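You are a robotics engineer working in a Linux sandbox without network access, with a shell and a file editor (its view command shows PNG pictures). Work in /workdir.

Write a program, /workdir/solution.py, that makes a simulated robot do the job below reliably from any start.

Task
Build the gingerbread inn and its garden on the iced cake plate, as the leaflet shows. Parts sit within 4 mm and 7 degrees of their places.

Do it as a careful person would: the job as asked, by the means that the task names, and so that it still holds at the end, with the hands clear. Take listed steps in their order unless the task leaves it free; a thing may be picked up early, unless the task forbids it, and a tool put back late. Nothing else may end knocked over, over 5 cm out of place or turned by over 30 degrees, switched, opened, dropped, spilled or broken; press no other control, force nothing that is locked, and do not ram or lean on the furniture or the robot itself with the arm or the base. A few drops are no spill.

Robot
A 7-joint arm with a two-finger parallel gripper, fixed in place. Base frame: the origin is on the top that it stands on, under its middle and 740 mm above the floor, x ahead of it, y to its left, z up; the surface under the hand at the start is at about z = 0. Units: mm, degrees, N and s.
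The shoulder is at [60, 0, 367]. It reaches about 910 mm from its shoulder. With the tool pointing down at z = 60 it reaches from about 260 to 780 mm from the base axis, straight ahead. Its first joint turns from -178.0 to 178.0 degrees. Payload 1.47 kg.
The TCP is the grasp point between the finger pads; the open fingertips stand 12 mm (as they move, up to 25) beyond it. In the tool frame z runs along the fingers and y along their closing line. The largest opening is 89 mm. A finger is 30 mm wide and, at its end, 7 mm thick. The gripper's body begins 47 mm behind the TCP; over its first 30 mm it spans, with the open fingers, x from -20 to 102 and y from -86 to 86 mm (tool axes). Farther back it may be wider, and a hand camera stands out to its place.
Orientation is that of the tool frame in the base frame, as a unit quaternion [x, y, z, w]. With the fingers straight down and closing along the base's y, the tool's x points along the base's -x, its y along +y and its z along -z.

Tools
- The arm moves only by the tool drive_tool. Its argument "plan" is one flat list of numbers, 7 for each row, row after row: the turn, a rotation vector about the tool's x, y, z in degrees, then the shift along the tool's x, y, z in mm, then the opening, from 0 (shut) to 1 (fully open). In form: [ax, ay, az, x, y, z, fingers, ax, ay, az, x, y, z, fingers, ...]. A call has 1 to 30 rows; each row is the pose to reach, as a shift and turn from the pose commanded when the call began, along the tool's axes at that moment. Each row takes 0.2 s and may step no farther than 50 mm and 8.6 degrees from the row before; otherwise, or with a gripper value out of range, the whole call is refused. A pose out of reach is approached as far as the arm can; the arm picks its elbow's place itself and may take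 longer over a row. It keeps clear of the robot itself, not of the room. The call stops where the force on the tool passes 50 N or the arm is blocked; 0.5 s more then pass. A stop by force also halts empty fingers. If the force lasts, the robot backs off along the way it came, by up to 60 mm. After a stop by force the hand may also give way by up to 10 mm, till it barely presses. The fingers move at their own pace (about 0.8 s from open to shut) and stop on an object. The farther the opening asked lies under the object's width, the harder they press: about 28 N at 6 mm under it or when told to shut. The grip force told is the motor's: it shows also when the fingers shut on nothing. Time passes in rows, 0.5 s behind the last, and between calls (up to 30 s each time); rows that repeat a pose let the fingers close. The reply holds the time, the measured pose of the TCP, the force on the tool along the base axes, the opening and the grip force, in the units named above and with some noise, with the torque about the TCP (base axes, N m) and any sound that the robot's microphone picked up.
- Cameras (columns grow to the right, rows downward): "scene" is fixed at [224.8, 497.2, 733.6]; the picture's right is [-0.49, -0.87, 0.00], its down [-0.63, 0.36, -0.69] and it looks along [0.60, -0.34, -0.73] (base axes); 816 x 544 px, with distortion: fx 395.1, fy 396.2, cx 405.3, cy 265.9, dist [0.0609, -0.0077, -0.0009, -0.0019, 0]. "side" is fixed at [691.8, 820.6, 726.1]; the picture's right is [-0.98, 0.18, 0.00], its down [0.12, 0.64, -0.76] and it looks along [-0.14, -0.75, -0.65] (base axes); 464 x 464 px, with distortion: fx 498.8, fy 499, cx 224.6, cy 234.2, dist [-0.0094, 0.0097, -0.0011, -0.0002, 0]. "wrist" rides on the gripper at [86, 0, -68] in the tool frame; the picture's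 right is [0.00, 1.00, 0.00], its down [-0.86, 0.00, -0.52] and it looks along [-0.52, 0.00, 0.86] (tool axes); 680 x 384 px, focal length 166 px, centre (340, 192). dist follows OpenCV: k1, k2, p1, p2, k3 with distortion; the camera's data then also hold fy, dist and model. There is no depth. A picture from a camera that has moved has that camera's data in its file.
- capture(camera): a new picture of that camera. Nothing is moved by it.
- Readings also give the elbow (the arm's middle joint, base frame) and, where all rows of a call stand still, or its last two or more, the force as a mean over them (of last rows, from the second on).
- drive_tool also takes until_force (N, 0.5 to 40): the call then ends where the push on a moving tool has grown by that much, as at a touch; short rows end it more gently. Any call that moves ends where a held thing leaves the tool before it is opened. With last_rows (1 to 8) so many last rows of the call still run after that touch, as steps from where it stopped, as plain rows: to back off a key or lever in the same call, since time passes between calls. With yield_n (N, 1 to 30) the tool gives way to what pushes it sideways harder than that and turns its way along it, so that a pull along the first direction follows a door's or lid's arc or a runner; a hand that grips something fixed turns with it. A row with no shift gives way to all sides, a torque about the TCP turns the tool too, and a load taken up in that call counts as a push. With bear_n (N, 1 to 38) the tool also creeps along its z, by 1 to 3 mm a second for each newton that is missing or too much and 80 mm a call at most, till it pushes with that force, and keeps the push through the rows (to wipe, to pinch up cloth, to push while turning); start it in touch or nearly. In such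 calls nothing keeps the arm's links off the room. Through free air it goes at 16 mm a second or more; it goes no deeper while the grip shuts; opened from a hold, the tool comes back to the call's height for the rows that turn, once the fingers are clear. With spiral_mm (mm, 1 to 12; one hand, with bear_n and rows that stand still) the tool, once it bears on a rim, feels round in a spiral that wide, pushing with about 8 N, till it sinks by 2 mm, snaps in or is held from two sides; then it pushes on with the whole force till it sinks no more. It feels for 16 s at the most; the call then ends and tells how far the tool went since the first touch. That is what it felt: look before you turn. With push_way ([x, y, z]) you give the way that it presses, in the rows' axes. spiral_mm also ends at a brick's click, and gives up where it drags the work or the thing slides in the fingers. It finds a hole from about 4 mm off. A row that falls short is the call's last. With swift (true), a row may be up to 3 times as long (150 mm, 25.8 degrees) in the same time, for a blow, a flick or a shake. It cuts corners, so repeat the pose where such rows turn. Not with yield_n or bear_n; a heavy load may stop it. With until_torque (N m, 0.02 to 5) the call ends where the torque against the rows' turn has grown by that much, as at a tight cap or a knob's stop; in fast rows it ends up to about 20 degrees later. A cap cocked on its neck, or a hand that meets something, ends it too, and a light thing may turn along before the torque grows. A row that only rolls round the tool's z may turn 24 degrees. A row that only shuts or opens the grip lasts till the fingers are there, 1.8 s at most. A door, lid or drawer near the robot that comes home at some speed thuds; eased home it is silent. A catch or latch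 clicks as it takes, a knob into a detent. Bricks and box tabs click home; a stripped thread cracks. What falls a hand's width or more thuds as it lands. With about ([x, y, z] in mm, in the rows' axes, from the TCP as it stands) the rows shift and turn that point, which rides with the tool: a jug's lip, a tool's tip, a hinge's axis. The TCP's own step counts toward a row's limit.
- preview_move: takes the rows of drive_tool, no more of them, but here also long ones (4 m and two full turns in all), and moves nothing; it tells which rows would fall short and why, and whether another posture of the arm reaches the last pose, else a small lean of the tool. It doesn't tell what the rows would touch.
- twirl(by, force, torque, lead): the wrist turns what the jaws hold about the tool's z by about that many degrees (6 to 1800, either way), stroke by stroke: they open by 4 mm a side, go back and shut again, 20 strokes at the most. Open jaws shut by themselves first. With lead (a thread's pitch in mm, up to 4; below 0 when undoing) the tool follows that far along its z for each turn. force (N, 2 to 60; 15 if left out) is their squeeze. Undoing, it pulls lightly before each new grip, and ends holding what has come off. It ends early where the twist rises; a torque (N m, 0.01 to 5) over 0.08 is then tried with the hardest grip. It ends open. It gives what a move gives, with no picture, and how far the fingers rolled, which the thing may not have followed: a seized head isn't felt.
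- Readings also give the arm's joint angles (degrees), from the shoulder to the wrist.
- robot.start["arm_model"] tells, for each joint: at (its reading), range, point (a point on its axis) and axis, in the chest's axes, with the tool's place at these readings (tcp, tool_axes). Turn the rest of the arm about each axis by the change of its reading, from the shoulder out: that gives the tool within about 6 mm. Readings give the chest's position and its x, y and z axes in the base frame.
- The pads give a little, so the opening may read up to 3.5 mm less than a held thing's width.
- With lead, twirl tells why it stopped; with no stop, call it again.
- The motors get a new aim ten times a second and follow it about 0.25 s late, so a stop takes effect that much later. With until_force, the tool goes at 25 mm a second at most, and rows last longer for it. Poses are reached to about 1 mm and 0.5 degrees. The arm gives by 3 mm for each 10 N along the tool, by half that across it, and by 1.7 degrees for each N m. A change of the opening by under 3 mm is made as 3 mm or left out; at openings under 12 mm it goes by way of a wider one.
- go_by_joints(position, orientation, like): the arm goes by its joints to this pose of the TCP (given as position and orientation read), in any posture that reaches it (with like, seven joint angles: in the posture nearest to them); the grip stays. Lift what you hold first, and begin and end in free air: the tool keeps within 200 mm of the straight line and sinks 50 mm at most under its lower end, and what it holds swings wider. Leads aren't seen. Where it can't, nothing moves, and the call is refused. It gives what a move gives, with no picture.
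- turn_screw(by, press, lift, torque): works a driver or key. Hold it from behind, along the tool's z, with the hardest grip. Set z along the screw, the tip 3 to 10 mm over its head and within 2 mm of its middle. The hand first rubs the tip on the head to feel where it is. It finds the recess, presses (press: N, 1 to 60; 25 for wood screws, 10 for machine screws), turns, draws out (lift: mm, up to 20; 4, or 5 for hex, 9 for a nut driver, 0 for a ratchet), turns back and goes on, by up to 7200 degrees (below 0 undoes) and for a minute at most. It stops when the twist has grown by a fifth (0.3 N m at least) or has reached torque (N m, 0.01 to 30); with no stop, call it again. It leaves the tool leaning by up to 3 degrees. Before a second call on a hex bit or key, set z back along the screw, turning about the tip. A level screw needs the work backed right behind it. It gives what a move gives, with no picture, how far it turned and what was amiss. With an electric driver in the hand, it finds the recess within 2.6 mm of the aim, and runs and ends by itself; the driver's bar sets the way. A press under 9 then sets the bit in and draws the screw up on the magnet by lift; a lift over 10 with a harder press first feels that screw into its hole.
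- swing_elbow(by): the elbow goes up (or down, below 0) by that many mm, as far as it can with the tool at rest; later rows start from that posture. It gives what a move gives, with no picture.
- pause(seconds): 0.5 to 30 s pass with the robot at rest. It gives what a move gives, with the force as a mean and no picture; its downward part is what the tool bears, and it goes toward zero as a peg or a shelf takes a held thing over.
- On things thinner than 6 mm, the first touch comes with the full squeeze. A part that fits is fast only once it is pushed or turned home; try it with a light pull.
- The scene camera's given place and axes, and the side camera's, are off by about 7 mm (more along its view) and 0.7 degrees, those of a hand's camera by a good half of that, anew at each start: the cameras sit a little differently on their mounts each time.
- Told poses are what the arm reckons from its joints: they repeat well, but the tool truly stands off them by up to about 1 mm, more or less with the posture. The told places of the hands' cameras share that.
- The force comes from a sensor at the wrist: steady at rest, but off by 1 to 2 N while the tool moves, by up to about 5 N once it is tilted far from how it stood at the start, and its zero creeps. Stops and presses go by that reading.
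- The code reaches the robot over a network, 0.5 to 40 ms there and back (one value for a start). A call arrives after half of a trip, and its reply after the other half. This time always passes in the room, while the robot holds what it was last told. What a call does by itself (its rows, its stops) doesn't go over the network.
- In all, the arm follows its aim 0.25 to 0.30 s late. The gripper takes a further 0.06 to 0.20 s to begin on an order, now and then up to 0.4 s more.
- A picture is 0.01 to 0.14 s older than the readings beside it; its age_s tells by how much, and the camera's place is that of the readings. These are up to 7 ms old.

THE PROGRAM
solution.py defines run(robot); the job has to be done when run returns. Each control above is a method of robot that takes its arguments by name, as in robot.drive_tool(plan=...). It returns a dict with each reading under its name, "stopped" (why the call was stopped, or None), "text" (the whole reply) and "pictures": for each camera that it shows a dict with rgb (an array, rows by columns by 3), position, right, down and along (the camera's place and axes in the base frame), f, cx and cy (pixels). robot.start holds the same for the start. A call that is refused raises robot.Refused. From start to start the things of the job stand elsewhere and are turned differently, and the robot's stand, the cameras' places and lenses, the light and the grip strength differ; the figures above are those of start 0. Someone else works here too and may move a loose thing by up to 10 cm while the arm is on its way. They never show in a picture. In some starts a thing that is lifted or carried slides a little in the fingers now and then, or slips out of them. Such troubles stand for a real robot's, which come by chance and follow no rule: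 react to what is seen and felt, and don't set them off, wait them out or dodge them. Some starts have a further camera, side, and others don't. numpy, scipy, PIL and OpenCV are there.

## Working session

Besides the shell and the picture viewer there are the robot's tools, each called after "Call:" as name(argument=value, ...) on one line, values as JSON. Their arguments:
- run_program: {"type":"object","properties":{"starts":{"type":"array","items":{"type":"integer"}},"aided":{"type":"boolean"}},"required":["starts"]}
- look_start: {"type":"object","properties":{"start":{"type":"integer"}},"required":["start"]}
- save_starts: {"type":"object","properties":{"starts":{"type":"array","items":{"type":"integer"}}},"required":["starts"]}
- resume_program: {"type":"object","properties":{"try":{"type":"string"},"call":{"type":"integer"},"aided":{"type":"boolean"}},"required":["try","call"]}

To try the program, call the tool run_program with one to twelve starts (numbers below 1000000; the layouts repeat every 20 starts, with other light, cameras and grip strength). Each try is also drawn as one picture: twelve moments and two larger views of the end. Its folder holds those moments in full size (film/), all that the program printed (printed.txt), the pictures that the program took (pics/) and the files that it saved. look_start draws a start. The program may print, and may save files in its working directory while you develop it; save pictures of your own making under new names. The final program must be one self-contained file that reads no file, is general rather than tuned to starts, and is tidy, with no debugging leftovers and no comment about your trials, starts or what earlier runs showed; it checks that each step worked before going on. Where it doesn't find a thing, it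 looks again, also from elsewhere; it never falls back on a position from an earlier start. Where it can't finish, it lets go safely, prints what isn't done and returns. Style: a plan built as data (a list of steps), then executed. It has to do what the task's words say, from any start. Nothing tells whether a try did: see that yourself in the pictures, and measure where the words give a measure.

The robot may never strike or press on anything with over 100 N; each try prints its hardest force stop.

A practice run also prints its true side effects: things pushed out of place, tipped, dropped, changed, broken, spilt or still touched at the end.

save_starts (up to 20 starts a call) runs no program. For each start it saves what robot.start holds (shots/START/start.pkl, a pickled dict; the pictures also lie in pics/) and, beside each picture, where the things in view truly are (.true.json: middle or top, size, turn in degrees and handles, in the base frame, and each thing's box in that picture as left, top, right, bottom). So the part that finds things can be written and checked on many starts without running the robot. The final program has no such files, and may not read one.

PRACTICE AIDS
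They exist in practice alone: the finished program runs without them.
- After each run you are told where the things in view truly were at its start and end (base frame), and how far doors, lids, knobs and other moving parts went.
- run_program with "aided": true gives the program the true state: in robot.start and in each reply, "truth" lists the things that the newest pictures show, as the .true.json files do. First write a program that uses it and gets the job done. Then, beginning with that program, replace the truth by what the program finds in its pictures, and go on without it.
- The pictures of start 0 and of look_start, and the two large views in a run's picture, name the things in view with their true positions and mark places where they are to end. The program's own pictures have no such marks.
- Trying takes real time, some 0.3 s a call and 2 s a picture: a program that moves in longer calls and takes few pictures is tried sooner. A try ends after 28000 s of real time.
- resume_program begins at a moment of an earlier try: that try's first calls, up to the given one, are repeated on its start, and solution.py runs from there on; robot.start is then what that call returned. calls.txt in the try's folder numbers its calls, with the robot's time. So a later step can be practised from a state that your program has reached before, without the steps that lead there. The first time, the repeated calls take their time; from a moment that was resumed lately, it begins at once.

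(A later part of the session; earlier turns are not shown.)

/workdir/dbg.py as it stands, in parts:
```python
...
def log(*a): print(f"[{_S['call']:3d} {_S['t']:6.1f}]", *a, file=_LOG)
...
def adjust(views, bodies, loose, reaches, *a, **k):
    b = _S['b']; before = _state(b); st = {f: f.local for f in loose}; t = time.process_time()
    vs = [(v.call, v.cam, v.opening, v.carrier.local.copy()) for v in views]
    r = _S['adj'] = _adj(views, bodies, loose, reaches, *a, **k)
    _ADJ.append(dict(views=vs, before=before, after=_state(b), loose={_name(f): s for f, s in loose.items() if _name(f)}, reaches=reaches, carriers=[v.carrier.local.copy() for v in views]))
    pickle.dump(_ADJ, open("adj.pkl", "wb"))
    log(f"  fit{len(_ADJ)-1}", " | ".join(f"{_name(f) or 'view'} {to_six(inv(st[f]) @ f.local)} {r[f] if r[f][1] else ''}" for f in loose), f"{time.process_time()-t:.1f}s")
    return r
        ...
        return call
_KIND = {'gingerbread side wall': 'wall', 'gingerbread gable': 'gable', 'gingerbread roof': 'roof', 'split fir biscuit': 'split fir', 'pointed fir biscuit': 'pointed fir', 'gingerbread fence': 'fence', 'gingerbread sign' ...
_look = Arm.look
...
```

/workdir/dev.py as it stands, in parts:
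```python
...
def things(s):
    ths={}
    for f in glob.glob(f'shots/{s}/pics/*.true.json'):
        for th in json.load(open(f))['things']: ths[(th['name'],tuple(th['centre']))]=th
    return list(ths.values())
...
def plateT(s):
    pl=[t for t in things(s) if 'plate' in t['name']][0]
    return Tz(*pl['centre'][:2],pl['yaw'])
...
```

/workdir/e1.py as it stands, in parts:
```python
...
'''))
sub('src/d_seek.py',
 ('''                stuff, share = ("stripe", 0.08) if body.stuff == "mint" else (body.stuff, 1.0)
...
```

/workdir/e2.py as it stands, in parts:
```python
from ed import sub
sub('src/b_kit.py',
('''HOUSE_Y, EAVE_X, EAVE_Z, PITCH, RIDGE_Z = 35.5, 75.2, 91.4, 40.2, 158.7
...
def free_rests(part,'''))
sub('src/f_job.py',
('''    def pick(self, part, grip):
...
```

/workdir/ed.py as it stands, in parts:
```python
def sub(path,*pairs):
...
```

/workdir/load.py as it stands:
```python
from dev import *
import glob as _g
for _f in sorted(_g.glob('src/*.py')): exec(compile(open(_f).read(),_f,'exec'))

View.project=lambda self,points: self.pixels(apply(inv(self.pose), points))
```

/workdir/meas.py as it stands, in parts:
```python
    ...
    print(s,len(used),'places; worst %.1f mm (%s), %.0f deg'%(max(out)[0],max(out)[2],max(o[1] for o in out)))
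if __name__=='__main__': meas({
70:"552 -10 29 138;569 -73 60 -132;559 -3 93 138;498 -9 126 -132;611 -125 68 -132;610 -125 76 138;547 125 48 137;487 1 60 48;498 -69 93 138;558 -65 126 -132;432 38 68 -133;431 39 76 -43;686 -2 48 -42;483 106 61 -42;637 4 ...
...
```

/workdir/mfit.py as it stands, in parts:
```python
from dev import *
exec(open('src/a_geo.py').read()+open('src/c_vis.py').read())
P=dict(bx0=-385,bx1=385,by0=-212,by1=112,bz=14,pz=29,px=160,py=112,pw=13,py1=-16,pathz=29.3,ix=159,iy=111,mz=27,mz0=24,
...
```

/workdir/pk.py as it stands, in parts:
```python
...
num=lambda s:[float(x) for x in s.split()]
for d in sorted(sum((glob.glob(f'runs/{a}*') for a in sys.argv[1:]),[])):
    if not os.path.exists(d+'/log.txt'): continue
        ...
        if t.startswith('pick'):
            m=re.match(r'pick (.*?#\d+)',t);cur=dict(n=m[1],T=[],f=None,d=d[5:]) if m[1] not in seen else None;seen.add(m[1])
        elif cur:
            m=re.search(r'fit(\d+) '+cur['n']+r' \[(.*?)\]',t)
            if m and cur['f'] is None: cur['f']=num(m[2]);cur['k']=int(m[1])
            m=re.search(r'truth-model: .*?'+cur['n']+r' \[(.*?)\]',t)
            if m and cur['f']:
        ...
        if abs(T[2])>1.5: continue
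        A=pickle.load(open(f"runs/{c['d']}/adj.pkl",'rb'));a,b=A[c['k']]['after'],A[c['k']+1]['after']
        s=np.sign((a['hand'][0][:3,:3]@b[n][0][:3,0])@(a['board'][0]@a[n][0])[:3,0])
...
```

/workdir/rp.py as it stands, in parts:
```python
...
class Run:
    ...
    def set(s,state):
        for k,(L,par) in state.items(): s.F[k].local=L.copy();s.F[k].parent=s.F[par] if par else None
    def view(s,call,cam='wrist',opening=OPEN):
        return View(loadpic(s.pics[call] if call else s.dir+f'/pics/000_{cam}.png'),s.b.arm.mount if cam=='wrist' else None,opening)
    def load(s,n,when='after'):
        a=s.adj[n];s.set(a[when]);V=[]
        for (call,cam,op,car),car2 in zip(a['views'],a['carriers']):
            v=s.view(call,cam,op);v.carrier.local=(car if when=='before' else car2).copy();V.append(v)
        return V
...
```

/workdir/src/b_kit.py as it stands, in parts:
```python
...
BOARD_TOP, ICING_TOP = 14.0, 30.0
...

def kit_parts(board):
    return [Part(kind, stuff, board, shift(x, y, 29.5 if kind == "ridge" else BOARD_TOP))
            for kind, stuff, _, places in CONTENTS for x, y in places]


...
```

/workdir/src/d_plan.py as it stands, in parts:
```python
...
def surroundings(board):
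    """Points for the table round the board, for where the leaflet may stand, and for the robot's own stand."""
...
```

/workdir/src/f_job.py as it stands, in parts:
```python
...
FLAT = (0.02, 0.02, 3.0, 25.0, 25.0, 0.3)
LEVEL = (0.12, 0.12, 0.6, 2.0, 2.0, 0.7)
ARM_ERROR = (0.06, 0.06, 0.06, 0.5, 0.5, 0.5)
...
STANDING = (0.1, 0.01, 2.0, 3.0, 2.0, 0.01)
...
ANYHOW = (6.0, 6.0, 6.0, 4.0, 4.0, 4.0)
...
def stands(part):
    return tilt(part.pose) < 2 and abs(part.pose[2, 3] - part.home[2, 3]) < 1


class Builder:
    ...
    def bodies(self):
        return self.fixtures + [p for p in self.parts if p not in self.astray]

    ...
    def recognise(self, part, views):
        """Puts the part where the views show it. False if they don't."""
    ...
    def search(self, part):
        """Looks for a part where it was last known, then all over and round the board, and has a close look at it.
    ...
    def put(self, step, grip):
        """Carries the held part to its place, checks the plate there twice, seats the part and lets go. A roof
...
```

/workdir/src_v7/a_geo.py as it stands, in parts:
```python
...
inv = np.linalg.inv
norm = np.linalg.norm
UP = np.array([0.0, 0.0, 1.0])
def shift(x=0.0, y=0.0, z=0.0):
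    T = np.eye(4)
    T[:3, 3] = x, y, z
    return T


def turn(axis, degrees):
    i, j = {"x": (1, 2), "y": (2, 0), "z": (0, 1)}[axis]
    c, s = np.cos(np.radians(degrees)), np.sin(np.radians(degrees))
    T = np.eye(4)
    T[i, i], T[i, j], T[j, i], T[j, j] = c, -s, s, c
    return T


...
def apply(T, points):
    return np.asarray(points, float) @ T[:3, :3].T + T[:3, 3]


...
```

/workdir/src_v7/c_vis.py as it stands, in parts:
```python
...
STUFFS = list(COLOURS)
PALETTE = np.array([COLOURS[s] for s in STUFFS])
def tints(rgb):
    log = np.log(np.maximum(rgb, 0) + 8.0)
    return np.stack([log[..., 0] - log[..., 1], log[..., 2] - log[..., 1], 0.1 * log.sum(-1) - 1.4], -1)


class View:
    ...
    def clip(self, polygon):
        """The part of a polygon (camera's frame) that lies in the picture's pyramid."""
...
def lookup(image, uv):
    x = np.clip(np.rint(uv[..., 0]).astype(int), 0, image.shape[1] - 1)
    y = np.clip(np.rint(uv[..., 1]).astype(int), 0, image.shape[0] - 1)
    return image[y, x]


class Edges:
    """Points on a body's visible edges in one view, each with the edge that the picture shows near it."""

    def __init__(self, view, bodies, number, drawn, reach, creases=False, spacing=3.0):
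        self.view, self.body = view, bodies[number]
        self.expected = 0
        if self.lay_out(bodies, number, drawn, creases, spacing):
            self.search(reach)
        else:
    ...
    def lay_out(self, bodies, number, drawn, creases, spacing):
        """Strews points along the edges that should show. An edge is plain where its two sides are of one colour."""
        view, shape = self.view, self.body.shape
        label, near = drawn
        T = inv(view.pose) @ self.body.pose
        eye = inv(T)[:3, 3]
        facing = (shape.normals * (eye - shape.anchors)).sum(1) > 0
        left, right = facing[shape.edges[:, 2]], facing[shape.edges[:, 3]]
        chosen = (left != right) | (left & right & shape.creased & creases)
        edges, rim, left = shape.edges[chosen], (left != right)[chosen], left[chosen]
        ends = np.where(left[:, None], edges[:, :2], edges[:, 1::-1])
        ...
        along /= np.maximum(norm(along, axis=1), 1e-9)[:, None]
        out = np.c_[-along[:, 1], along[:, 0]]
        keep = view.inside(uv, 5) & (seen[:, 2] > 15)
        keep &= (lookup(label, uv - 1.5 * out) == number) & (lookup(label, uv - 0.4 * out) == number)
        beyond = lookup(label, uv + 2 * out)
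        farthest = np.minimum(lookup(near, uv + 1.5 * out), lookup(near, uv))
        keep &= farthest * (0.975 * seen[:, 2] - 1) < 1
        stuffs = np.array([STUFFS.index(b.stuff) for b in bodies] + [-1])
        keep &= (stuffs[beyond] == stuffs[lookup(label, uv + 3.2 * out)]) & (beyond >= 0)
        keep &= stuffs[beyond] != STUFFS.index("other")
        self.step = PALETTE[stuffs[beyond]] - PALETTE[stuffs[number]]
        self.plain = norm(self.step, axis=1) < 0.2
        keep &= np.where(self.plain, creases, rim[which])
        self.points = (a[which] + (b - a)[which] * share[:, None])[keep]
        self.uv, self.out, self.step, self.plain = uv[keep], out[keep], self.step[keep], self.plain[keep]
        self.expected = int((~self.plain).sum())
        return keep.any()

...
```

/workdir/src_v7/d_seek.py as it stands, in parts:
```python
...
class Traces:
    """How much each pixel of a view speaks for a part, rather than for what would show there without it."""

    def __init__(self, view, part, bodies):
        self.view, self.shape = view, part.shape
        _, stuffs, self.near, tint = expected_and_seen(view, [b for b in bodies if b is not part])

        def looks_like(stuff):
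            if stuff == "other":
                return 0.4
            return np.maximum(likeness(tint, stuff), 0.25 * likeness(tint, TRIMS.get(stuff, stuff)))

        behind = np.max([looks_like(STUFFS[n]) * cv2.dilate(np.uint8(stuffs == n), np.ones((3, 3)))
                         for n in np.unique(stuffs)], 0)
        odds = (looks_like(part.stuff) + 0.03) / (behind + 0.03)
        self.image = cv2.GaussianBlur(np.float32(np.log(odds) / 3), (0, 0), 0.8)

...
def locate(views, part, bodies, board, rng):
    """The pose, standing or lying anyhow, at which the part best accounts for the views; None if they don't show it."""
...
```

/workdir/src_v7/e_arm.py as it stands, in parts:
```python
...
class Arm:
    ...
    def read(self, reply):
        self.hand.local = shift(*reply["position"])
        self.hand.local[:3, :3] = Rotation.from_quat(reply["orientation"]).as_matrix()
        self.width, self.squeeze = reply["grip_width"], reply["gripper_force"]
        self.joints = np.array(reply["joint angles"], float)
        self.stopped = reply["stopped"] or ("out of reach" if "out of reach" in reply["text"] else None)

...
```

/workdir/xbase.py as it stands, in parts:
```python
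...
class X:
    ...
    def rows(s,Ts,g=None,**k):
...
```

View /workdir/v/a.png

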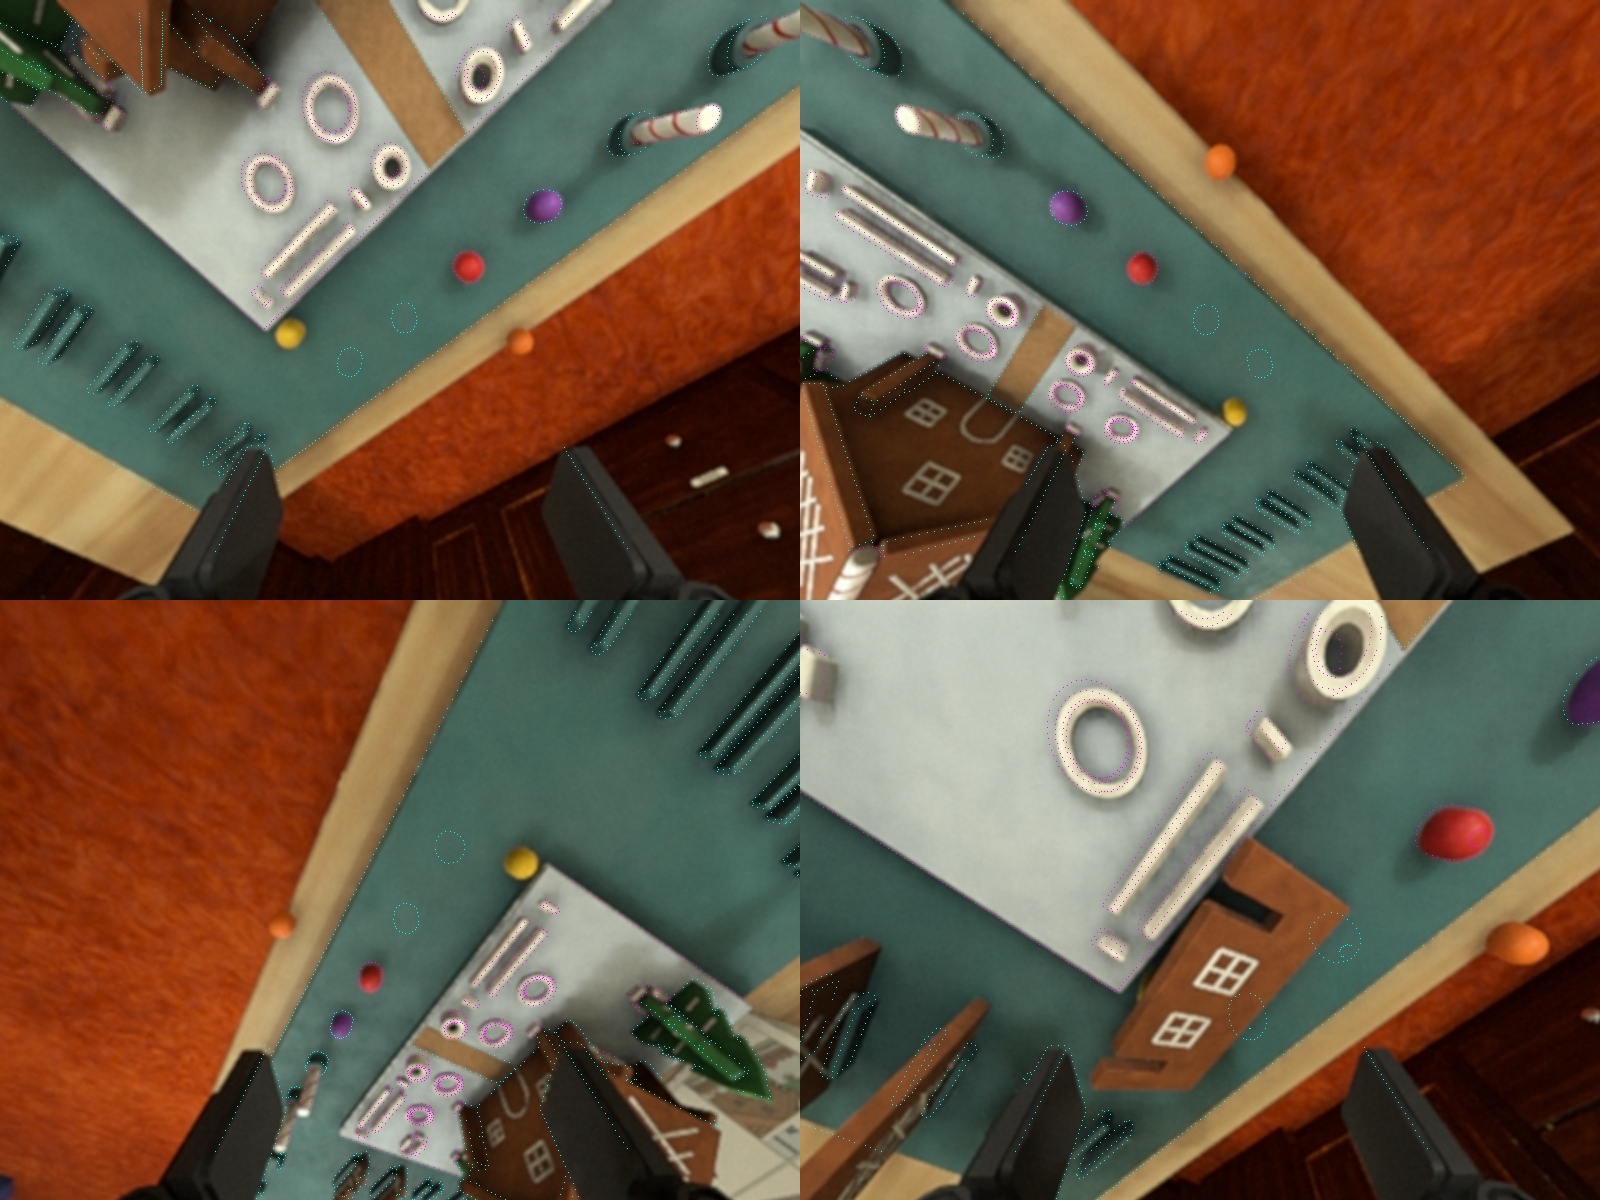

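```bash
cd /workdir && export OMP_NUM_THREADS=1 && ls runs/032_start83/pics | grep -c true; for s in "83 216 230" "45 218 231" "86 364 377"; do set -- $s; echo == $1; awk -v a=$2 -v b=$3 '{n=substr($0,2,3)+0} n>=a&&n<=b' runs/032_start$1/log.txt | sed 's/ J \[[^]]*\]//; s/  */ /g' | cut -c1-200; done
```

```text
0
== 83
[216 421.5] drive n7 at [304.1 94.6 136.3] F [ 0.2 -0.1 -0.5] w 8.0 g 3.3 
[216 421.5] put pointed fir@[122. 45.5] c17 w8.0 tool[ 0. -0. 180. -21. -0. 77.9] lean 0->0 to [ -0. -0.1 -0.1 122.2 45.2 30.2]
[217 425.2] drive n15 at [100.9 45. 210.3] F [ 0.3 0.3 -0.6] w 8.0 g 3.1 
[217 425.2] DETOUR 2 direct 3 best 2 0.1s
[218 425.2] truth-model: pointed fir#9 [-0.2 -0.7 0.3] tilt 1/0 yaw 0
[218 425.2] fit46 plate [-0. -0. 0. 1.1 1.1 1. ] (136, 149) 0.1s
[219 427.1] drive n6 {'until_force': 4} at [100.6 44.5 188.4] F [ 0.4 -0.3 -0.4] w 8.0 g 3.6 
[220 427.1] truth-model: pointed fir#8 [ 2.2 1.8 -0.8] tilt 0/0 yaw -0 ; pointed fir#9 [ 0.1 -0.3 0.2] tilt 1/0 yaw 0
[220 427.1] fit47 plate [-0. 0. -0.1 0.1 0.2 0.4] (129, 143) 0.1s
[221 428.4] drive n3 at [101.1 45.5 188.1] F [ 0. -0.1 -0.2] w 8.0 g 2.8 
[222 431.1] drive n11 {'until_force': 4} at [100.7 45.7 151.3] F [ 0.1 -0.1 -0.6] w 8.0 g 3.6 
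[223 433.0] drive n23 {'until_force': 4.0} at [101. 45.5 141.6] F [ 0.5 -0.1 -0.1] w 8.0 g 3.7 stopped in row 7: the force on the tool changed by as much as was aske 
[223 433.0] SEAT pointed fir 0 33.6 [0.2 0. ]
[224 435.2] drive n8 {'bear_n': 3} at [101.7 45. 141.4] F [0.1 0.3 3.3] w 8.0 g 3.7 
[225 437.7] drive n10 {'bear_n': 3, 'yield_n': 1} at [101.1 44.9 140.6] F [ 0.2 -0.1 3.4] w 8.0 g 3.1 
[226 439.1] drive n4 at [100.2 46.1 141.5] F [ 0.5 -0.2 -0.6] w 8.0 g 3.0 
[227 443.4] drive n19 {'until_force': 4.0} at [ 99.9 46.2 107. ] F [ 0.4 -0.1 -0.5] w 8.0 g 3.2 
[227 443.4] SEAT pointed fir 1 -1.0 [-0.8 0.7]
[228 445.0] drive n3 at [ 99.9 46.2 107. ] F [ 0.3 -0.3 -0.5] w 14.7 g 0.1 
[229 447.3] drive n9 at [100.1 46.3 162.4] F [ 0.2 0. -0.6] w 14.7 g 0.1 
[230 447.3] truth-model: pointed fir#8 [ 2.4 2.3 -1.2] tilt 0/0 yaw -0
[230 447.3] fit48 plate [ 0. 0. 0.1 -1. -0. -0.7] (92, 106) | pointed fir#9 [ 0. -1.1 0.7 -0.6 0.7 0.3] (32, 35) 0.1s
[230 447.3] SITS pointed fir 1 share 0.88 hits 32/35 off 1.7 1.3 
[230 447.3] pick orange gumdrop#17 c2 w18.0 tool[ 0. -0. 0. -0. 0. 30.7] lean 0->0 to [ -0.1 0. 119.9 85.2 -56.3 30.9]
== 45
[218 440.8] drive n7 at [346.4 92.3 135.7] F [ 0.4 0.5 -0.3] w 8.0 g 3.9 
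[218 440.8] put pointed fir@[122. 45.5] c17 w8.0 tool[ 0. -0. 0. 21. 0. 77.9] lean 0->0 to [ -0. -0. -0.1 122.4 46.2 30.9]
[219 444.4] drive n15 at [143. 44.4 210.5] F [0.5 0.4 0.1] w 8.0 g 4.2 
[220 444.4] truth-model: pointed fir#9 [-0.9 0.1 -1. ] tilt 0/0 yaw 0
[220 444.4] fit46 plate [ 0. 0. -0. 0.2 -0.5 -0.6] (127, 142) 0.1s
[221 446.4] drive n6 {'until_force': 4} at [143.4 45.4 188.7] F [0.3 0.5 0.2] w 8.0 g 3.6 
[222 446.4] truth-model: pointed fir#9 [-0.6 0.3 0. ] tilt 0/0 yaw 0
[222 446.4] fit47 plate [ 0. -0. -0. -0.2 0.1 -0.2] (133, 139) 0.1s
[223 447.7] drive n3 at [143.6 45.4 187.7] F [ 0.5 0.5 -0.3] w 8.0 g 3.3 
[224 450.4] drive n11 {'until_force': 4} at [143.5 45.4 151.4] F [ 0.5 0.4 -0.2] w 8.0 g 3.9 
[225 452.0] drive n23 {'until_force': 4.0} at [142.7 44.9 146.2] F [ 0.4 0.3 -0.2] w 8.0 g 3.8 stopped in row 5: the force on the tool changed by as much as was aske 
[225 452.0] SEAT pointed fir 0 38.3 [-0.4 -0.6]
[226 454.1] drive n8 {'bear_n': 3} at [143.3 45.3 137.8] F [ 0.5 0.6 -0. ] w 8.0 g 3.8 
[227 456.7] drive n10 {'bear_n': 3, 'yield_n': 1} at [143.4 44.9 125.2] F [ 0.3 0.3 -0.2] w 8.0 g 3.7 
[228 458.0] drive n4 at [143. 46. 127.2] F [ 0.5 0.2 -0.2] w 8.0 g 2.5 
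[229 460.8] drive n11 {'until_force': 4.0} at [143.8 46.2 107.9] F [ 0.4 0.5 -0.1] w 8.0 g 3.4 
[229 460.8] SEAT pointed fir 1 -0.0 [0.7 0.7]
[230 462.1] drive n3 at [143.7 46. 107.8] F [ 0.2 0.3 -0.1] w 14.8 g 0.0 
[231 464.5] drive n9 at [144. 45.7 163.5] F [ 0.3 0.5 -0.3] w 14.8 g 0.0 
== 86
[364 865.7] drive n7 at [203.5 94.3 135.7] F [ 0.5 -0.2 -0.5] w 8.0 g 3.4 
[364 865.7] put pointed fir@[-122. 45.5] c17 w8.0 tool[ 0. -0. 0. 21. 0. 77.9] lean 0->0 to [ 0.5 0.1 -179.9 -122. 46.6 29.4]
[365 870.9] drive n23 at [-142.5 45. 210.6] F [ 0.4 -0. -0.5] w 8.0 g 3.6 
[366 870.9] truth-model: pointed fir#8 [ 0.1 -0.7 0.5] tilt 0/0 yaw 1
[366 870.9] fit52 plate [ 0. 0.1 -0.1 -0.9 -1.9 0.8] (128, 168) 0.1s
[367 872.8] drive n6 {'until_force': 4} at [-142.9 45.3 189. ] F [ 0.4 -0.2 -0.3] w 8.0 g 3.7 
[368 872.8] truth-model: pointed fir#8 [ 0.5 -0.9 -0. ] tilt 0/0 yaw -0
[368 872.8] fit53 plate [0. 0. 0.1 0.1 0. 0.2] (123, 167) 0.1s
[369 874.1] drive n3 at [-142.1 45.3 188.7] F [ 0.6 -0.2 -0.4] w 8.0 g 3.7 
[370 876.9] drive n11 {'until_force': 4} at [-142.6 45.4 150.9] F [ 0.4 -0.3 -0.4] w 8.0 g 3.2 
[371 878.4] drive n23 {'until_force': 4.0} at [-142.4 44.9 146.3] F [ 0.5 0.1 -0.2] w 8.0 g 4.1 stopped in row 5: the force on the tool changed by as much as was aske 
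[371 878.4] SEAT pointed fir 0 38.0 [ 0.5 -0.6]
[372 880.5] drive n8 {'bear_n': 3} at [-142.5 45.8 138.7] F [ 0.5 -0.2 -0.2] w 8.0 g 3.7 
[373 883.1] drive n10 {'bear_n': 3, 'yield_n': 1} at [-141.9 45.5 124.3] F [ 0.6 -0.1 -0.4] w 8.0 g 4.4 
[374 884.5] drive n4 at [-143.3 45.8 126.6] F [ 0.6 -0.1 -0.5] w 8.0 g 3.1 
[375 887.2] drive n11 {'until_force': 4.0} at [-143.8 46.7 108.6] F [ 0.5 -0.3 -0.2] w 8.0 g 3.2 
[375 887.2] SEAT pointed fir 1 0.3 [-1. 1.2]
[376 888.6] drive n3 at [-143.8 46.7 108.6] F [ 0.7 -0.1 -0. ] w 14.7 g 0.1 
[377 890.9] drive n9 at [-143.3 46.9 163.3] F [ 0.5 0.1 -0.2] w 14.7 g 0.1 
```

```bash
cd /workdir && python3 - <<'E'
import glob,re
tot=0;rows=[]
for f in sorted(glob.glob('runs/01[78]*/log.txt')+glob.glob('runs/02[2-5]*/log.txt')+glob.glob('runs/032*/log.txt')):
    L=open(f).read().split('\n');cur=None
    for i,l in enumerate(L):
        if '] put ' in l: cur=[] if 'pointed fir' in l else None; side=l.split('@[')[1][:4]
        if cur is not None:
            m=re.search(r'SEAT pointed fir (\d+) (\S+) \[(.*)\]',l)
            if m:
                if m[1]=='0': tot+=1;rows.append((f[5:-8],side,cur))
                cur.append(m[2]+'('+','.join(m[3].split())+')')
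            m=re.search(r"bear_n.*at \[\s*\S+\s+\S+\s+(\S+?)\s*\] F \[(.*?)\]",l)
            if m: cur.append('b%.0f'%(float(m[1])-108))
            if '] set_down' in l or '] pick' in l: cur=None
print(tot)
for r in rows:
    if len(r[2])>1: print(r[0],r[1],*r[2])
E
```

```text
109
018_start27 -122 37.7(0.9,-0.9) b28 b17 0.0(0.1,1.2)
018_start31 -122 22.0(0.1,-0.) b11 b-1
018_start36 -122 23.8(-0.2,0.5) b23 b23 23.6(0.8,-0.1) 0.1(-0.1,0.6)
018_start36 122. 23.3(-0.6,-0.1) b13 b0
023_start45 122. 22.4(-0.2,0.1) b23 b23 -0.6(0.8,-0.5)
025_start60 122. 23.7(-0.4,0.5) b12 b0
032_start45 122. 38.3(-0.4,-0.6) b30 b17 -0.0(0.7,0.7)
032_start83 122. 33.6(0.2,0.) b33 b33 -1.0(-0.8,0.7)
032_start86 -122 38.0(0.5,-0.6) b31 b16 0.3(-1.,1.2)
```

```bash
cd /workdir && export OMP_NUM_THREADS=1 && grep -n "def plateT" -A12 dev.py | head -30; cat > pk3.py <<'E'
from load import *
import re,sys
np.set_printoptions(precision=1,suppress=True,linewidth=200)
num=lambda s:np.array(s.split(),float)
def gather(runs,kind):
    rows=[]
    for d in sorted(sum((glob.glob(f'runs/{a}*') for a in runs),[])):
        if not os.path.exists(d+'/log.txt'): continue
        A=pickle.load(open(d+'/adj.pkl','rb'));N=int(d.split('start')[1]);P=plateT(N%20);cur=None;seen=set()
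        for l in open(d+'/log.txt'):
            t=re.sub(' +',' ',l.split('] ',1)[-1].strip())
            if t.startswith('pick'):
                m=re.match(r'pick (.*?#\d+)',t);cur=dict(n=m[1],T=[],f=[],pf=[],d=d[5:]) if m[1] not in seen and kind in m[1] else None;seen.add(m[1])
            elif cur:
                if t.startswith('put'): cur['at']=np.r_[num(t.split('@[')[1].split(']')[0]),68]
                m=re.search(r'fit(\d+) '+cur['n']+r' \[(.*?)\]',t)
                if m: cur['f'].append(num(m[2]));cur['k']=int(m[1])
                m=re.search(r'fit(\d+) plate \[(.*?)\]',t)
                if m: cur['pf'].append(int(m[1]))
                m=re.search(r'truth-model: .*?'+cur['n']+r' \[(.*?)\]',t)
                if m and 'at' in cur: cur['T'].append(num(m[1]))
                if t.startswith('!!'): cur=None
                elif t.startswith('SEAT') and len(cur['T'])==2:
                    n=cur['n'];b=A[cur['pf'][-1]]['after'];a=A[cur['k']]['after'];H=b['hand'][0];X=H[:3,:2]
                    held=(H@b[n][0])[:3,:3]@np.mean(cur['T'],0)@X
                    e=lambda s:(apply(P,cur['at'])-apply(s['plate'][0],cur['at']))@X
                    f=[((a['board'][0]@a[n][0])[:3,:3]@v[3:])@a['hand'][0][:3,0] for v in cur['f']]
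                    rows.append((cur['d'],n,float(t.split()[len(kind.split())+2]),np.r_[held,e(b),e(A[1]['after']),f[-1],sum(f[:-1])]));cur=None
    return rows
if __name__=='__main__':
  rms=lambda x:np.sqrt((x**2).mean(0)).round(2).tolist()
  for runs in (['022','023','024','025'],['032']):
    R=gather(runs,'pointed fir');V=np.array([r[3] for r in R]);V=V[abs(V[:,:2]).max(1)<3.5]
    print(runs,len(V),'held',rms(V[:,:2]),'plate',V[:,2:4].mean(0),rms(V[:,2:4]),'survey plate',V[:,4:6].mean(0),rms(V[:,4:6]),'rel',(V[:,:2]-V[:,2:4]).mean(0),rms(V[:,:2]-V[:,2:4]),abs(V[:,:2]-V[:,2:4]).max(0),'rel survey',rms(V[:,:2]-V[:,4:6]),'half',rms(V[:,:2]-V[:,4:6]/2-V[:,2:4]/2))
    for r in R:
        if r[2]>2 or runs==['032']: v=r[3];print(' ',r[0],r[1][-2:],r[2],'held',v[:2],'plate',v[2:4],'survey',v[4:6],'rel',v[:2]-v[2:4],'fits',v[6:])
E
python3 pk3.py
```

```text
14:def plateT(s):
15-    pl=[t for t in things(s) if 'plate' in t['name']][0]
16-    return Tz(*pl['centre'][:2],pl['yaw'])
17-def ap(T,p): return np.asarray(p,float)@T[:3,:3].T+T[:3,3]
18-def proj(c,P):
19-    P=np.asarray(P,float)-c['position'];R=np.array([c['right'],c['down'],c['along']])
20-    q=P@R.T;x=q[...,0]/q[...,2];y=q[...,1]/q[...,2]
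21-    if 'dist' in c:
22-        k1,k2,p1,p2,k3=c['dist'];r2=x*x+y*y;g=1+r2*(k1+r2*(k2+r2*k3))
23-        x,y=x*g+2*p1*x*y+p2*(r2+2*x*x),y*g+p1*(r2+2*y*y)+2*p2*x*y
24-    return np.stack([c['f']*x+c['cx'],c.get('fy',c['f'])*y+c['cy']],-1)
25-def loadpic(p):
26-    c=json.load(open(p[:-4]+'.json'));c['rgb']=np.array(Image.open(p).convert('RGB'))
['022', '023', '024', '025'] 62 held [0.82, 0.35] plate [-0.3 -0.3] [0.73, 1.01] survey plate [-0.  -0.3] [0.59, 1.03] rel [0.2 0.3] [0.95, 1.03] [2.7 2.2] rel survey [0.92, 1.05] half [0.91, 1.01]
  023_start45 #9 22.4 held [-1.3  0.4] plate [-0.5  1.5] survey [-0.3  1.2] rel [-0.8 -1. ] fits [0.6 0. ]
  025_start60 #9 23.7 held [-1.6 -0.1] plate [-0.   2.1] survey [-0.3  1.2] rel [-1.6 -2.2] fits [1.6 0. ]
['032'] 16 held [0.35, 0.43] plate [-0.6 -0.2] [0.95, 0.94] survey plate [-0.3 -0.2] [0.54, 0.73] rel [0.5 0.2] [0.95, 0.95] [2.4 1.4] rel survey [0.61, 0.83] half [0.75, 0.85]
  032_start45 #8 0.0 held [0.1 0.5] plate [-0.5  0.1] survey [-0.3  0.2] rel [0.6 0.4] fits [0.4 0.4]
  032_start45 #9 38.3 held [0.8 0.2] plate [-0.2  1.2] survey [-0.3  1.1] rel [ 0.9 -1. ] fits [ 0.4 -0.8]
  032_start58 #8 -0.1 held [-0.1 -0.1] plate [-0.1 -1.5] survey [ 0.2 -1.2] rel [-0.1  1.4] fits [-0.3 -0.1]
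  032_start58 #9 -0.1 held [-0.3 -0.4] plate [-0.   0.8] survey [0.2 0.6] rel [-0.3 -1.2] fits [ 0.4 -0.1]
  032_start65 #8 0.4 held [ 0.6 -0.8] plate [-0.4 -1.4] survey [-0.3 -1. ] rel [1.  0.7] fits [0.  0.3]
  032_start65 #9 0.2 held [-0.5 -0.4] plate [-0.5  0.5] survey [-0.3 -0. ] rel [-0.1 -0.9] fits [ 2.  -0.3]
  032_start81 #8 0.6 held [-0.1  0.7] plate [-0.7 -0.1] survey [-0.5  0.2] rel [0.6 0.8] fits [-0.1 -0.2]
  032_start81 #9 0.0 held [-0.2  0.3] plate [-1.2 -0. ] survey [-0.5 -0.5] rel [1.1 0.3] fits [ 0.1 -0.2]
  032_start83 #8 0.3 held [0.1 0.1] plate [ 0.8 -1. ] survey [ 1.1 -1.5] rel [-0.7  1.1] fits [0.3 0. ]
  032_start83 #9 33.6 held [-0.1  0.5] plate [-2.4 -0.2] survey [-1.1 -0.7] rel [2.4 0.7] fits [-0.2 -0.1]
  032_start84 #8 -0.1 held [ 0.2 -0.1] plate [-0.4 -1. ] survey [-0.5 -0.6] rel [0.6 1. ] fits [ 0.2 -0.5]
  032_start84 #9 -0.1 held [-0.   0.1] plate [-1.8  0.3] survey [-0.5 -0.2] rel [ 1.8 -0.3] fits [ 0.5 -0.6]
  032_start85 #8 0.1 held [-0.1  0.4] plate [-0.8 -0.9] survey [-0.3 -0.7] rel [0.7 1.3] fits [0.  0.1]
  032_start85 #9 0.1 held [-0.5 -0.1] plate [-0.7  0.9] survey [-0.3  0.8] rel [ 0.2 -1. ] fits [ 0.1 -0.1]
  032_start86 #8 38.0 held [-0.3 -0.8] plate [ 0.2 -1.7] survey [-0.5 -0.2] rel [-0.5  0.9] fits [-0.2 -0.8]
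  032_start86 #9 0.4 held [-0.4 -0.3] plate [-0.8  0.9] survey [-0.5  0.2] rel [ 0.4 -1.2] fits [ 0.4 -0.7]
```

```bash
cd /workdir && export OMP_NUM_THREADS=1 && nproc && cat > pk4.py <<'E'
from rp import *
import re,sys,functools
num=lambda s:np.array(s.split(),float)
KIND={'gingerbread side wall':'wall','gingerbread gable':'gable','gingerbread roof':'roof','split fir biscuit':'split fir','pointed fir biscuit':'pointed fir','gingerbread fence':'fence','gingerbread sign':'sign','short peppermint stick':'stick'}
@functools.cache
def trueP(N):
    P=plateT(N);a,b=[np.zeros(2)],[P[:2,3]]
    for t in things(N):
        if t['name'] in KIND:
            h=min((p.home[:3,3] for p in kit_parts(None) if p.kind==KIND[t['name']]),key=lambda h:norm((apply(P,h)-t['centre'])[:2]));a.append(h[:2]);b.append(t['centre'][:2])
    a,b=np.array(a)@[1,1j],np.array(b)@[1,1j];r=((b-b.mean())*(a-a.mean()).conj()).sum();r/=abs(r);o=b.mean()-r*a.mean()
    return shift(o.real,o.imag)@turn('z',np.degrees(np.angle(r)))
VAR=dict(C=LEVEL,D=(.06,.06,.1,.5,.5,.3),E=(.03,.03,.05,.2,.2,.15),F=(.01,.01,.6,2,2,.05),G=(.02,.02,.03,.1,.1,.1))
def one(d):
    rows=[];R=Run(d[5:]);R.dir=d;A=R.adj;P=trueP(int(d.split('start')[1])%20);cur=None;seen=set();b=R.b
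    for l in open(d+'/log.txt'):
        t=re.sub(' +',' ',l.split('] ',1)[-1].strip())
        if t.startswith('pick'):
            m=re.match(r'pick (.*?#\d+)',t);cur=dict(n=m[1],T=[],f=[],pf=[],d=d[5:]) if m[1] not in seen else None;seen.add(m[1])
        elif cur:
            if t.startswith('put'): cur['at']=np.r_[num(t.split('@[')[1].split(']')[0]),50]
            m=re.search(r'fit(\d+) '+cur['n']+r' \[(.*?)\]',t)
            if m: cur['f'].append(num(m[2]));cur['k']=int(m[1])
            m=re.search(r'fit(\d+) plate \[(.*?)\]',t)
            if m: cur['pf'].append(int(m[1]))
            m=re.search(r'truth-model: .*?'+cur['n']+r' \[(.*?)\]',t)
            if m and 'at' in cur: cur['T'].append(num(m[1]))
            if t.startswith('!!'): cur=None
            elif len(cur['pf'])==2 and len(cur['T'])==2:
                n=cur['n'];s=A[cur['pf'][-1]]['after'];a=A[cur['k']]['after'];H=s['hand'][0];y=H[:3,1]*(1,1,0);y/=norm(y);X=np.c_[np.cross(y,-UP),y,UP]
                held=(H@s[n][0])[:3,:3]@np.mean(cur['T'],0)@X
                f=cur['f'][-1][3]*np.sign((a['hand'][0][:3,:3]@s[n][0][:3,0])@(a['board'][0]@a[n][0])[:3,0])*((H@s[n][0])[:3,0]@X)
                e=lambda T:(apply(P,cur['at'])-apply(T,cur['at']))@X
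                r=dict(d=d[5:],n=n,held=held,f=f,A=e(s['plate'][0]),B=e(A[1]['after']['plate'][0]))
                V=R.load(cur['pf'][-1],'before')
                for k,sp in VAR.items():
                    b.plate.local=A[1]['after']['plate'][0];fo,ex=adjust(V,b.bodies(),{b.plate:sp},(5,2,2))[b.plate];r[k]=e(b.plate.local);r['s'+k]=fo/ex
                rows.append(r);cur=None
    return rows
if __name__=='__main__':
    import multiprocessing as mp
    D=[d for a in sys.argv[2:] for d in sorted(glob.glob(f'runs/{a}*')) if os.path.exists(d+'/log.txt')]
    pickle.dump(sum(mp.Pool(2).map(one,D,1),[]),open(sys.argv[1],'wb'))
E
time timeout 570 python3 pk4.py pk4.pkl 022 023 024 025 032; cat > pk5.py <<'E'
import pickle,numpy as np,collections,sys
R=pickle.load(open(sys.argv[1],'rb'));G=collections.defaultdict(list)
for r in R:
    if abs(r['held'][2])<1.6 and abs(r['held']).max()<3.2:
        if r['d']<'032' and 'stick' not in r['n']: r['held']=r['held']+.65*r['f']
        G[r['n'].split('#')[0]].append(r);G['all'].append(r)
f=lambda x:' '.join('%.2f'%v for v in np.sqrt((x**2).mean(0)))+' (%.1f %.1f)'%tuple(abs(x).max(0)[:2])
for k,L in G.items():
    h=np.array([r['held'] for r in L]);print(k,len(L),'held',f(h))
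    for v in 'ABCDEFG': print('    ',v,f(h-np.array([r[v] for r in L])),'min share %.2f'%min(r.get('s'+v,1) for r in L))
E
python3 pk5.py pk4.pkl
```

```text
1
wall 71 held 0.56 0.38 0.36 (1.3 1.2)
     A 0.44 0.37 0.39 (1.1 0.8) min share 1.00
     B 0.51 0.36 0.36 (1.5 1.4) min share 1.00
     C 0.44 0.37 0.40 (1.1 0.8) min share 0.85
     D 0.43 0.37 0.39 (1.1 0.8) min share 0.86
     E 0.43 0.36 0.40 (1.1 0.9) min share 0.86
     F 0.43 0.38 0.38 (1.1 1.1) min share 0.86
     G 0.44 0.35 0.39 (1.1 0.9) min share 0.86
all 553 held 0.55 0.42 0.32 (1.7 2.3)
     A 0.59 0.44 0.46 (1.8 2.2) min share 1.00
     B 0.57 0.51 0.33 (1.9 2.0) min share 1.00
     C 0.59 0.44 0.38 (1.8 2.2) min share 0.60
     D 0.57 0.42 0.35 (1.8 2.2) min share 0.60
     E 0.55 0.41 0.33 (1.7 2.2) min share 0.45
     F 0.58 0.42 0.33 (1.8 2.2) min share 0.58
     G 0.54 0.44 0.33 (1.6 2.2) min share 0.35
gable 75 held 0.66 0.44 0.32 (1.5 1.2)
     A 0.47 0.51 0.47 (1.1 1.3) min share 1.00
     B 0.46 0.53 0.32 (1.3 1.6) min share 1.00
     C 0.45 0.50 0.46 (1.0 1.2) min share 0.82
     D 0.43 0.47 0.37 (1.0 1.0) min share 0.82
     E 0.42 0.45 0.33 (1.0 1.0) min share 0.83
     F 0.44 0.45 0.32 (1.0 1.0) min share 0.85
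     G 0.42 0.47 0.32 (1.1 1.3) min share 0.81
roof 76 held 0.47 0.58 0.39 (1.3 2.3)
     A 0.61 0.40 0.36 (1.7 2.2) min share 1.00
     B 0.60 0.52 0.39 (1.5 2.0) min share 1.00
     C 0.61 0.40 0.38 (1.7 2.2) min share 0.76
     D 0.61 0.41 0.39 (1.7 2.2) min share 0.74
     E 0.60 0.41 0.38 (1.7 2.2) min share 0.69
     F 0.62 0.41 0.38 (1.8 2.2) min share 0.71
     G 0.59 0.41 0.38 (1.6 2.2) min share 0.51
split fir 80 held 0.55 0.39 0.34 (1.7 1.1)
     A 0.51 0.31 0.40 (1.1 0.7) min share 1.00
     B 0.69 0.37 0.34 (1.9 1.0) min share 1.00
     C 0.51 0.31 0.37 (1.1 0.7) min share 0.70
     D 0.51 0.31 0.36 (1.1 0.6) min share 0.72
     E 0.52 0.31 0.36 (1.2 0.6) min share 0.73
     F 0.50 0.36 0.34 (1.1 0.7) min share 0.72
     G 0.55 0.32 0.36 (1.3 0.9) min share 0.35
pointed fir 78 held 0.61 0.37 0.28 (1.6 1.0)
     A 0.63 0.60 0.71 (1.6 1.6) min share 1.00
     B 0.53 0.66 0.28 (1.4 1.8) min share 1.00
     C 0.61 0.55 0.42 (1.5 1.6) min share 0.72
     D 0.52 0.48 0.30 (1.3 1.4) min share 0.60
     E 0.51 0.50 0.29 (1.3 1.4) min share 0.66
     F 0.57 0.47 0.27 (1.4 1.5) min share 0.69
     G 0.52 0.59 0.28 (1.4 1.7) min share 0.61
sign 34 held 0.43 0.34 0.27 (1.1 0.8)
     A 0.53 0.43 0.41 (1.0 0.9) min share 1.00
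     B 0.41 0.53 0.28 (1.0 1.5) min share 1.00
     C 0.50 0.48 0.36 (1.1 0.8) min share 0.64
     D 0.46 0.45 0.32 (1.1 0.8) min share 0.65
     E 0.41 0.43 0.30 (0.9 1.0) min share 0.45
     F 0.50 0.48 0.28 (1.3 0.9) min share 0.66
     G 0.41 0.45 0.29 (0.9 1.2) min share 0.53
fence 62 held 0.45 0.36 0.29 (1.4 1.4)
     A 0.41 0.44 0.42 (1.1 1.3) min share 1.00
     B 0.36 0.55 0.29 (1.1 1.3) min share 1.00
     C 0.39 0.46 0.32 (1.1 1.3) min share 0.60
     D 0.38 0.46 0.28 (1.1 1.3) min share 0.65
     E 0.37 0.45 0.27 (1.1 1.3) min share 0.64
     F 0.39 0.48 0.29 (0.9 1.3) min share 0.58
     G 0.35 0.46 0.28 (1.1 1.3) min share 0.59
stick 77 held 0.57 0.39 0.30 (1.6 1.1)
     A 0.89 0.42 0.35 (1.8 1.1) min share 1.00
     B 0.74 0.50 0.31 (1.4 1.4) min share 1.00
     C 0.92 0.42 0.33 (1.8 1.0) min share 0.85
     D 0.91 0.40 0.32 (1.8 1.0) min share 0.84
     E 0.86 0.39 0.31 (1.7 0.9) min share 0.84
     F 0.92 0.36 0.31 (1.8 0.9) min share 0.85
     G 0.79 0.43 0.30 (1.5 1.2) min share 0.59
real	3m18.443s
user	6m28.355s
sys	0m1.217s
```

```bash
cd /workdir && export OMP_NUM_THREADS=1 && python3 - <<'E'
from ed import sub
sub('src/f_job.py',('LEVEL = (0.12, 0.12, 0.6, 2.0, 2.0, 0.7)','LEVEL = (1e-3, 1e-3, 0.3, 2.0, 2.0, 0.01)'))
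E
cat rg.py | head -40; cat > g87.py <<'E'
from rp import *
np.set_printoptions(precision=1,suppress=True,linewidth=200)
R=Run('032_start86');C=[c for c in R.pics if 408<c<=452];b=R.b
n=max(i for i,a in enumerate(R.adj) if a['views'][0][0]<=408)
for name in ('orange gumdrop#17','yellow gumdrop#16'):
  for k in range(0,9,3):
    R.load(n);b.astray={R.F['orange gumdrop#17'],R.F['yellow gumdrop#16']};p=R.F[name];V=[R.view(c) for c in C[k:k+3]]
    T=locate(V,p,b.bodies()+[p],b.board.pose,b.rng)
    if T is None: print(name,k,None);continue
    p.put(T,b.board);r=adjust(V,b.bodies()+[p],{p:STANDING if stands(p) else ANYHOW},(6,4,3,2,2))[p];print(name,k,apply(inv(b.board.pose)@T,p.middle),apply(p.local,p.middle),p.local[:3,2].round(2).tolist(),r)
E
python3 g87.py
```

```text
from rp import *
import re
for n,hi in ((0,406),(7,789),(6,317),(4,367),(3,488)):
    R=Run(f'022_start{n}');lo=next(int(l[1:5].split()[0]) for l in open(R.dir+'/log.txt') if 'SITS ridge' in l)
    a=max((a for a in R.adj if a['views'][0][0]<hi-8),key=lambda a:a['views'][0][0]);R.set(a['before']);rg=R.F['ridge#15'];out=[]
    B=[b for b in R.b.bodies() if b.parent is not R.b.arm.hand]
    for c in R.pics:
        if max(lo,hi-90)<=c<=hi:
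            s=presence([R.view(c)],B).get(rg)
            if s is not None: out.append(f'{c}:{s:.1f}')
    print(n,lo,' '.join(out));print([l[1:5] for l in open(R.dir+'/log.txt') if 'heard' in l])
orange gumdrop#17 0 None
orange gumdrop#17 3 None
orange gumdrop#17 6 None
yellow gumdrop#16 0 [-151.2 -124.8   24.4] [-150.9 -124.3   24.5] [-0.0, -0.0, 1.0] (53, 53)
yellow gumdrop#16 3 [-150.8 -124.    24.4] [-150.8 -123.5   24.5] [0.0, 0.0, 1.0] (63, 64)
yellow gumdrop#16 6 [-152.3 -125.8   24.4] [-151.6 -125.8   24.5] [0.0, 0.0, 1.0] (51, 56)
```

```bash
cd /workdir && export OMP_NUM_THREADS=1 && cp -r src src_v8 && python3 - <<'E'
from ed import sub
sub('src/d_seek.py',
('''    """How much each pixel of a view speaks for a part, rather than for what would show there without it."""
''','''    """How much each pixel of a view speaks for a part, rather than for what would show there without it. Where the
    model doesn't know what that is, the pixel is held against its surroundings."""
'''),
('''if b is not part])

        def looks_like(stuff):
            if stuff == "other":
                return 0.4
''','''if b is not part])
        fine, broad = (tints(np.float32(cv2.medianBlur(np.uint8(view.rgb), size))) for size in (3, 61))
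        ordinary = np.exp(-0.5 * (norm(fine - broad, axis=-1) / 0.1) ** 2)

        def looks_like(stuff):
            if stuff == "other":
                return np.clip(ordinary, 0.1, 0.4)
'''))
sub('src/c_vis.py',
('''        keep &= (stuffs[beyond] == stuffs[lookup(label, uv + 3.2 * out)]) & (beyond >= 0)
        keep &= stuffs[beyond] != STUFFS.index("other")
        self.step = PALETTE[stuffs[beyond]] - PALETTE[stuffs[number]]
''','''        keep &= stuffs[beyond] == stuffs[lookup(label, uv + 3.2 * out)]
        keep &= (stuffs[beyond] != STUFFS.index("other")) & ((beyond >= 0) | STRAY(self.body))
        behind = np.where(beyond[:, None] >= 0, PALETTE[stuffs[beyond]], tints(lookup(view.rgb, uv + 6 * out)))
        self.step = behind - PALETTE[stuffs[number]]
'''),
('class Edges:','''def STRAY(b): return isinstance(b, Part) and apply(b.pose, b.shape.points)[:, 2].min() < BOARD_TOP / 2


class Edges:'''))
E
python3 g87.py; cat rs.py | head -30
```

```text
orange gumdrop#17 0 [ -25.6 -248.7   11.7] [ -25.  -247.5   11.1] [-0.04, -0.03, 1.0] (49, 54)
orange gumdrop#17 3 [ -24.6 -247.6   13.1] [ -24.3 -246.9   11.2] [0.01, -0.02, 1.0] (61, 64)
orange gumdrop#17 6 [ -40.4 -250.5   24.5] [ -40.4 -250.5   24.5] [-0.0, 0.0, 1.0] (0, 0)
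yellow gumdrop#16 0 [-150.6 -124.3   24.4] [-150.9 -124.3   24.5] [-0.0, -0.0, 1.0] (54, 55)
yellow gumdrop#16 3 [-150.7 -124.    24.4] [-150.8 -123.5   24.5] [0.0, 0.0, 1.0] (57, 58)
yellow gumdrop#16 6 [-151.9 -125.6   24.4] [-151.6 -125.7   24.5] [0.0, 0.0, 1.0] (54, 56)
# planner test on random lying poses
from load import *
import time,sys
np.set_printoptions(precision=0,suppress=True)
rng=np.random.default_rng(int(sys.argv[1]))
for kind in sys.argv[2:]:
  out=[]
  for trial in range(6):
    N=int(rng.choice([n for n in range(20) if n!=9]));B=Frame(plateT(N));fix=board_solids(B)+plate_solids(B);parts=kit_parts(B)
    used=set()
    for _,k,st,pl in LEAFLET:
        if k==kind:break
        for T in pl:
            p=next(p for p in parts if (p.kind,p.stuff)==(k,st) and p not in used);used.add(p);p.local=T
    part=next(p for p in parts if p.kind==kind)
    others=clouds([p for p in parts if p is not part]);fx=clouds([b for b in fix if b.name!='board']);pts=np.vstack([clouds(fix),others,surroundings(B.pose)])
    up,an=free_rests(part,others,fx,B.pose,rng);ly=[T for c,T in an if abs(T[2,2])<.3 and (abs(T[2,0])<.5 or kind in ROUND) or kind=="ridge"]
    if not ly: out.append('noroom');continue
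    T=ly[0];part.put(T,B);t=time.time();s=''
    for i in range(4):
        g=choose_rescue(kind,T,*free_rests(part,others,fx,B.pose,rng),pts,B.pose,rng)
        if not g: s+='X';break
        s+=f'c{g.cost:.0f}w{g.jaws.width:.0f}({180-tilt(g.source@g.tool):.0f},{180-tilt(g.place@g.tool):.0f})';T=g.place;part.put(T,B)
        if tilt(T)<30:break
    out.append(f'{s} {time.time()-t:.0f}s')
  print(kind,len(up),len(an),' | '.join(out),flush=True)
```

```bash
cd /workdir && export OMP_NUM_THREADS=1 && python3 - <<'E'
from ed import sub
sub('src/c_vis.py',
('''def STRAY(b): return isinstance(b, Part) and apply(b.pose, b.shape.points)[:, 2].min() < BOARD_TOP / 2


''',''),('STRAY(self.body)','off_board(self.body)'),
('''An edge is plain where its two sides are of one colour."""''','''An edge is plain where its two sides are of one colour.
        Edges with nothing known behind them count only for a part off the board, which may have no others."""'''))
sub('src/b_kit.py',('''def kit_parts(board):''','''def off_board(body):
    return isinstance(body, Part) and apply(body.pose, body.shape.points)[:, 2].min() < BOARD_TOP / 2


def kit_parts(board):'''))
E
cat > rgr.py <<'E'
from rp import *
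import re,sys
for _f in sorted(glob.glob(sys.argv[1]+'/*.py')): exec(compile(open(_f).read(),_f,'exec'),vars(sys.modules['rp']))
import rp
def one(d):
    R=rp.Run(d[5:]);b=R.b;astray=set();out=[];last=0;n=0;miss=0
    for l in open(d+'/log.txt'):
        m=re.match(r'\[ *(\d+) .*?\] *(.*)',l)
        if not m: continue
        c,t=int(m[1]),m[2].strip();name=re.search(r' (.*?#\d+)',t)
        if t.startswith('fit'): last=int(t.split()[0][3:])
        if t.startswith('doubt'): astray.add(name[1])
        if t.startswith('FOUND'): astray.discard(name[1])
        if t.startswith('MISSED'): miss+=1
        if t.startswith('recognise') and miss<2 and n<26:
            n+=1;R.set(R.adj[last]['after']);b.astray={R.F[k] for k in astray};p=R.F[name[1]];b.rng=np.random.default_rng(c)
            V=[R.view(k) for k in [k for k in R.pics if k<=c][-3:]];ok=b.recognise(p,V)
            out.append((d[5:],c,name[1],apply(p.local,p.middle) if ok else None))
    return out
if __name__=='__main__':
    import multiprocessing as mp
    D=[d for a in sys.argv[2:] for d in sorted(glob.glob(f'runs/{a}*')) if os.path.exists(d+'/log.txt')]
    pickle.dump(sum(mp.Pool(2).map(one,D,1),[]),open('rgr_'+sys.argv[1]+'.pkl','wb'))
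E
(python3 rgr.py src 022 023 024 025 032; python3 rgr.py src_v8 022 023 024 025 032; python3 - <<'E'
import pickle,numpy as np
np.set_printoptions(precision=1,suppress=True)
A,B=(pickle.load(open(f'rgr_{s}.pkl','rb')) for s in('src_v8','src'))
print(len(A),sum(a[3] is not None for a in A),sum(a[3] is not None for a in B))
for a,b in zip(A,B):
    if (a[3] is None)!=(b[3] is None) or (a[3] is not None and np.linalg.norm(a[3]-b[3])>2): print(*a,b[3])
E
) > rgr.out 2>&1; cat rgr.out
```

```text
Still running in the background as job /tmp/bash_jobs.1000/a021c5508576 (pid 10885).
```

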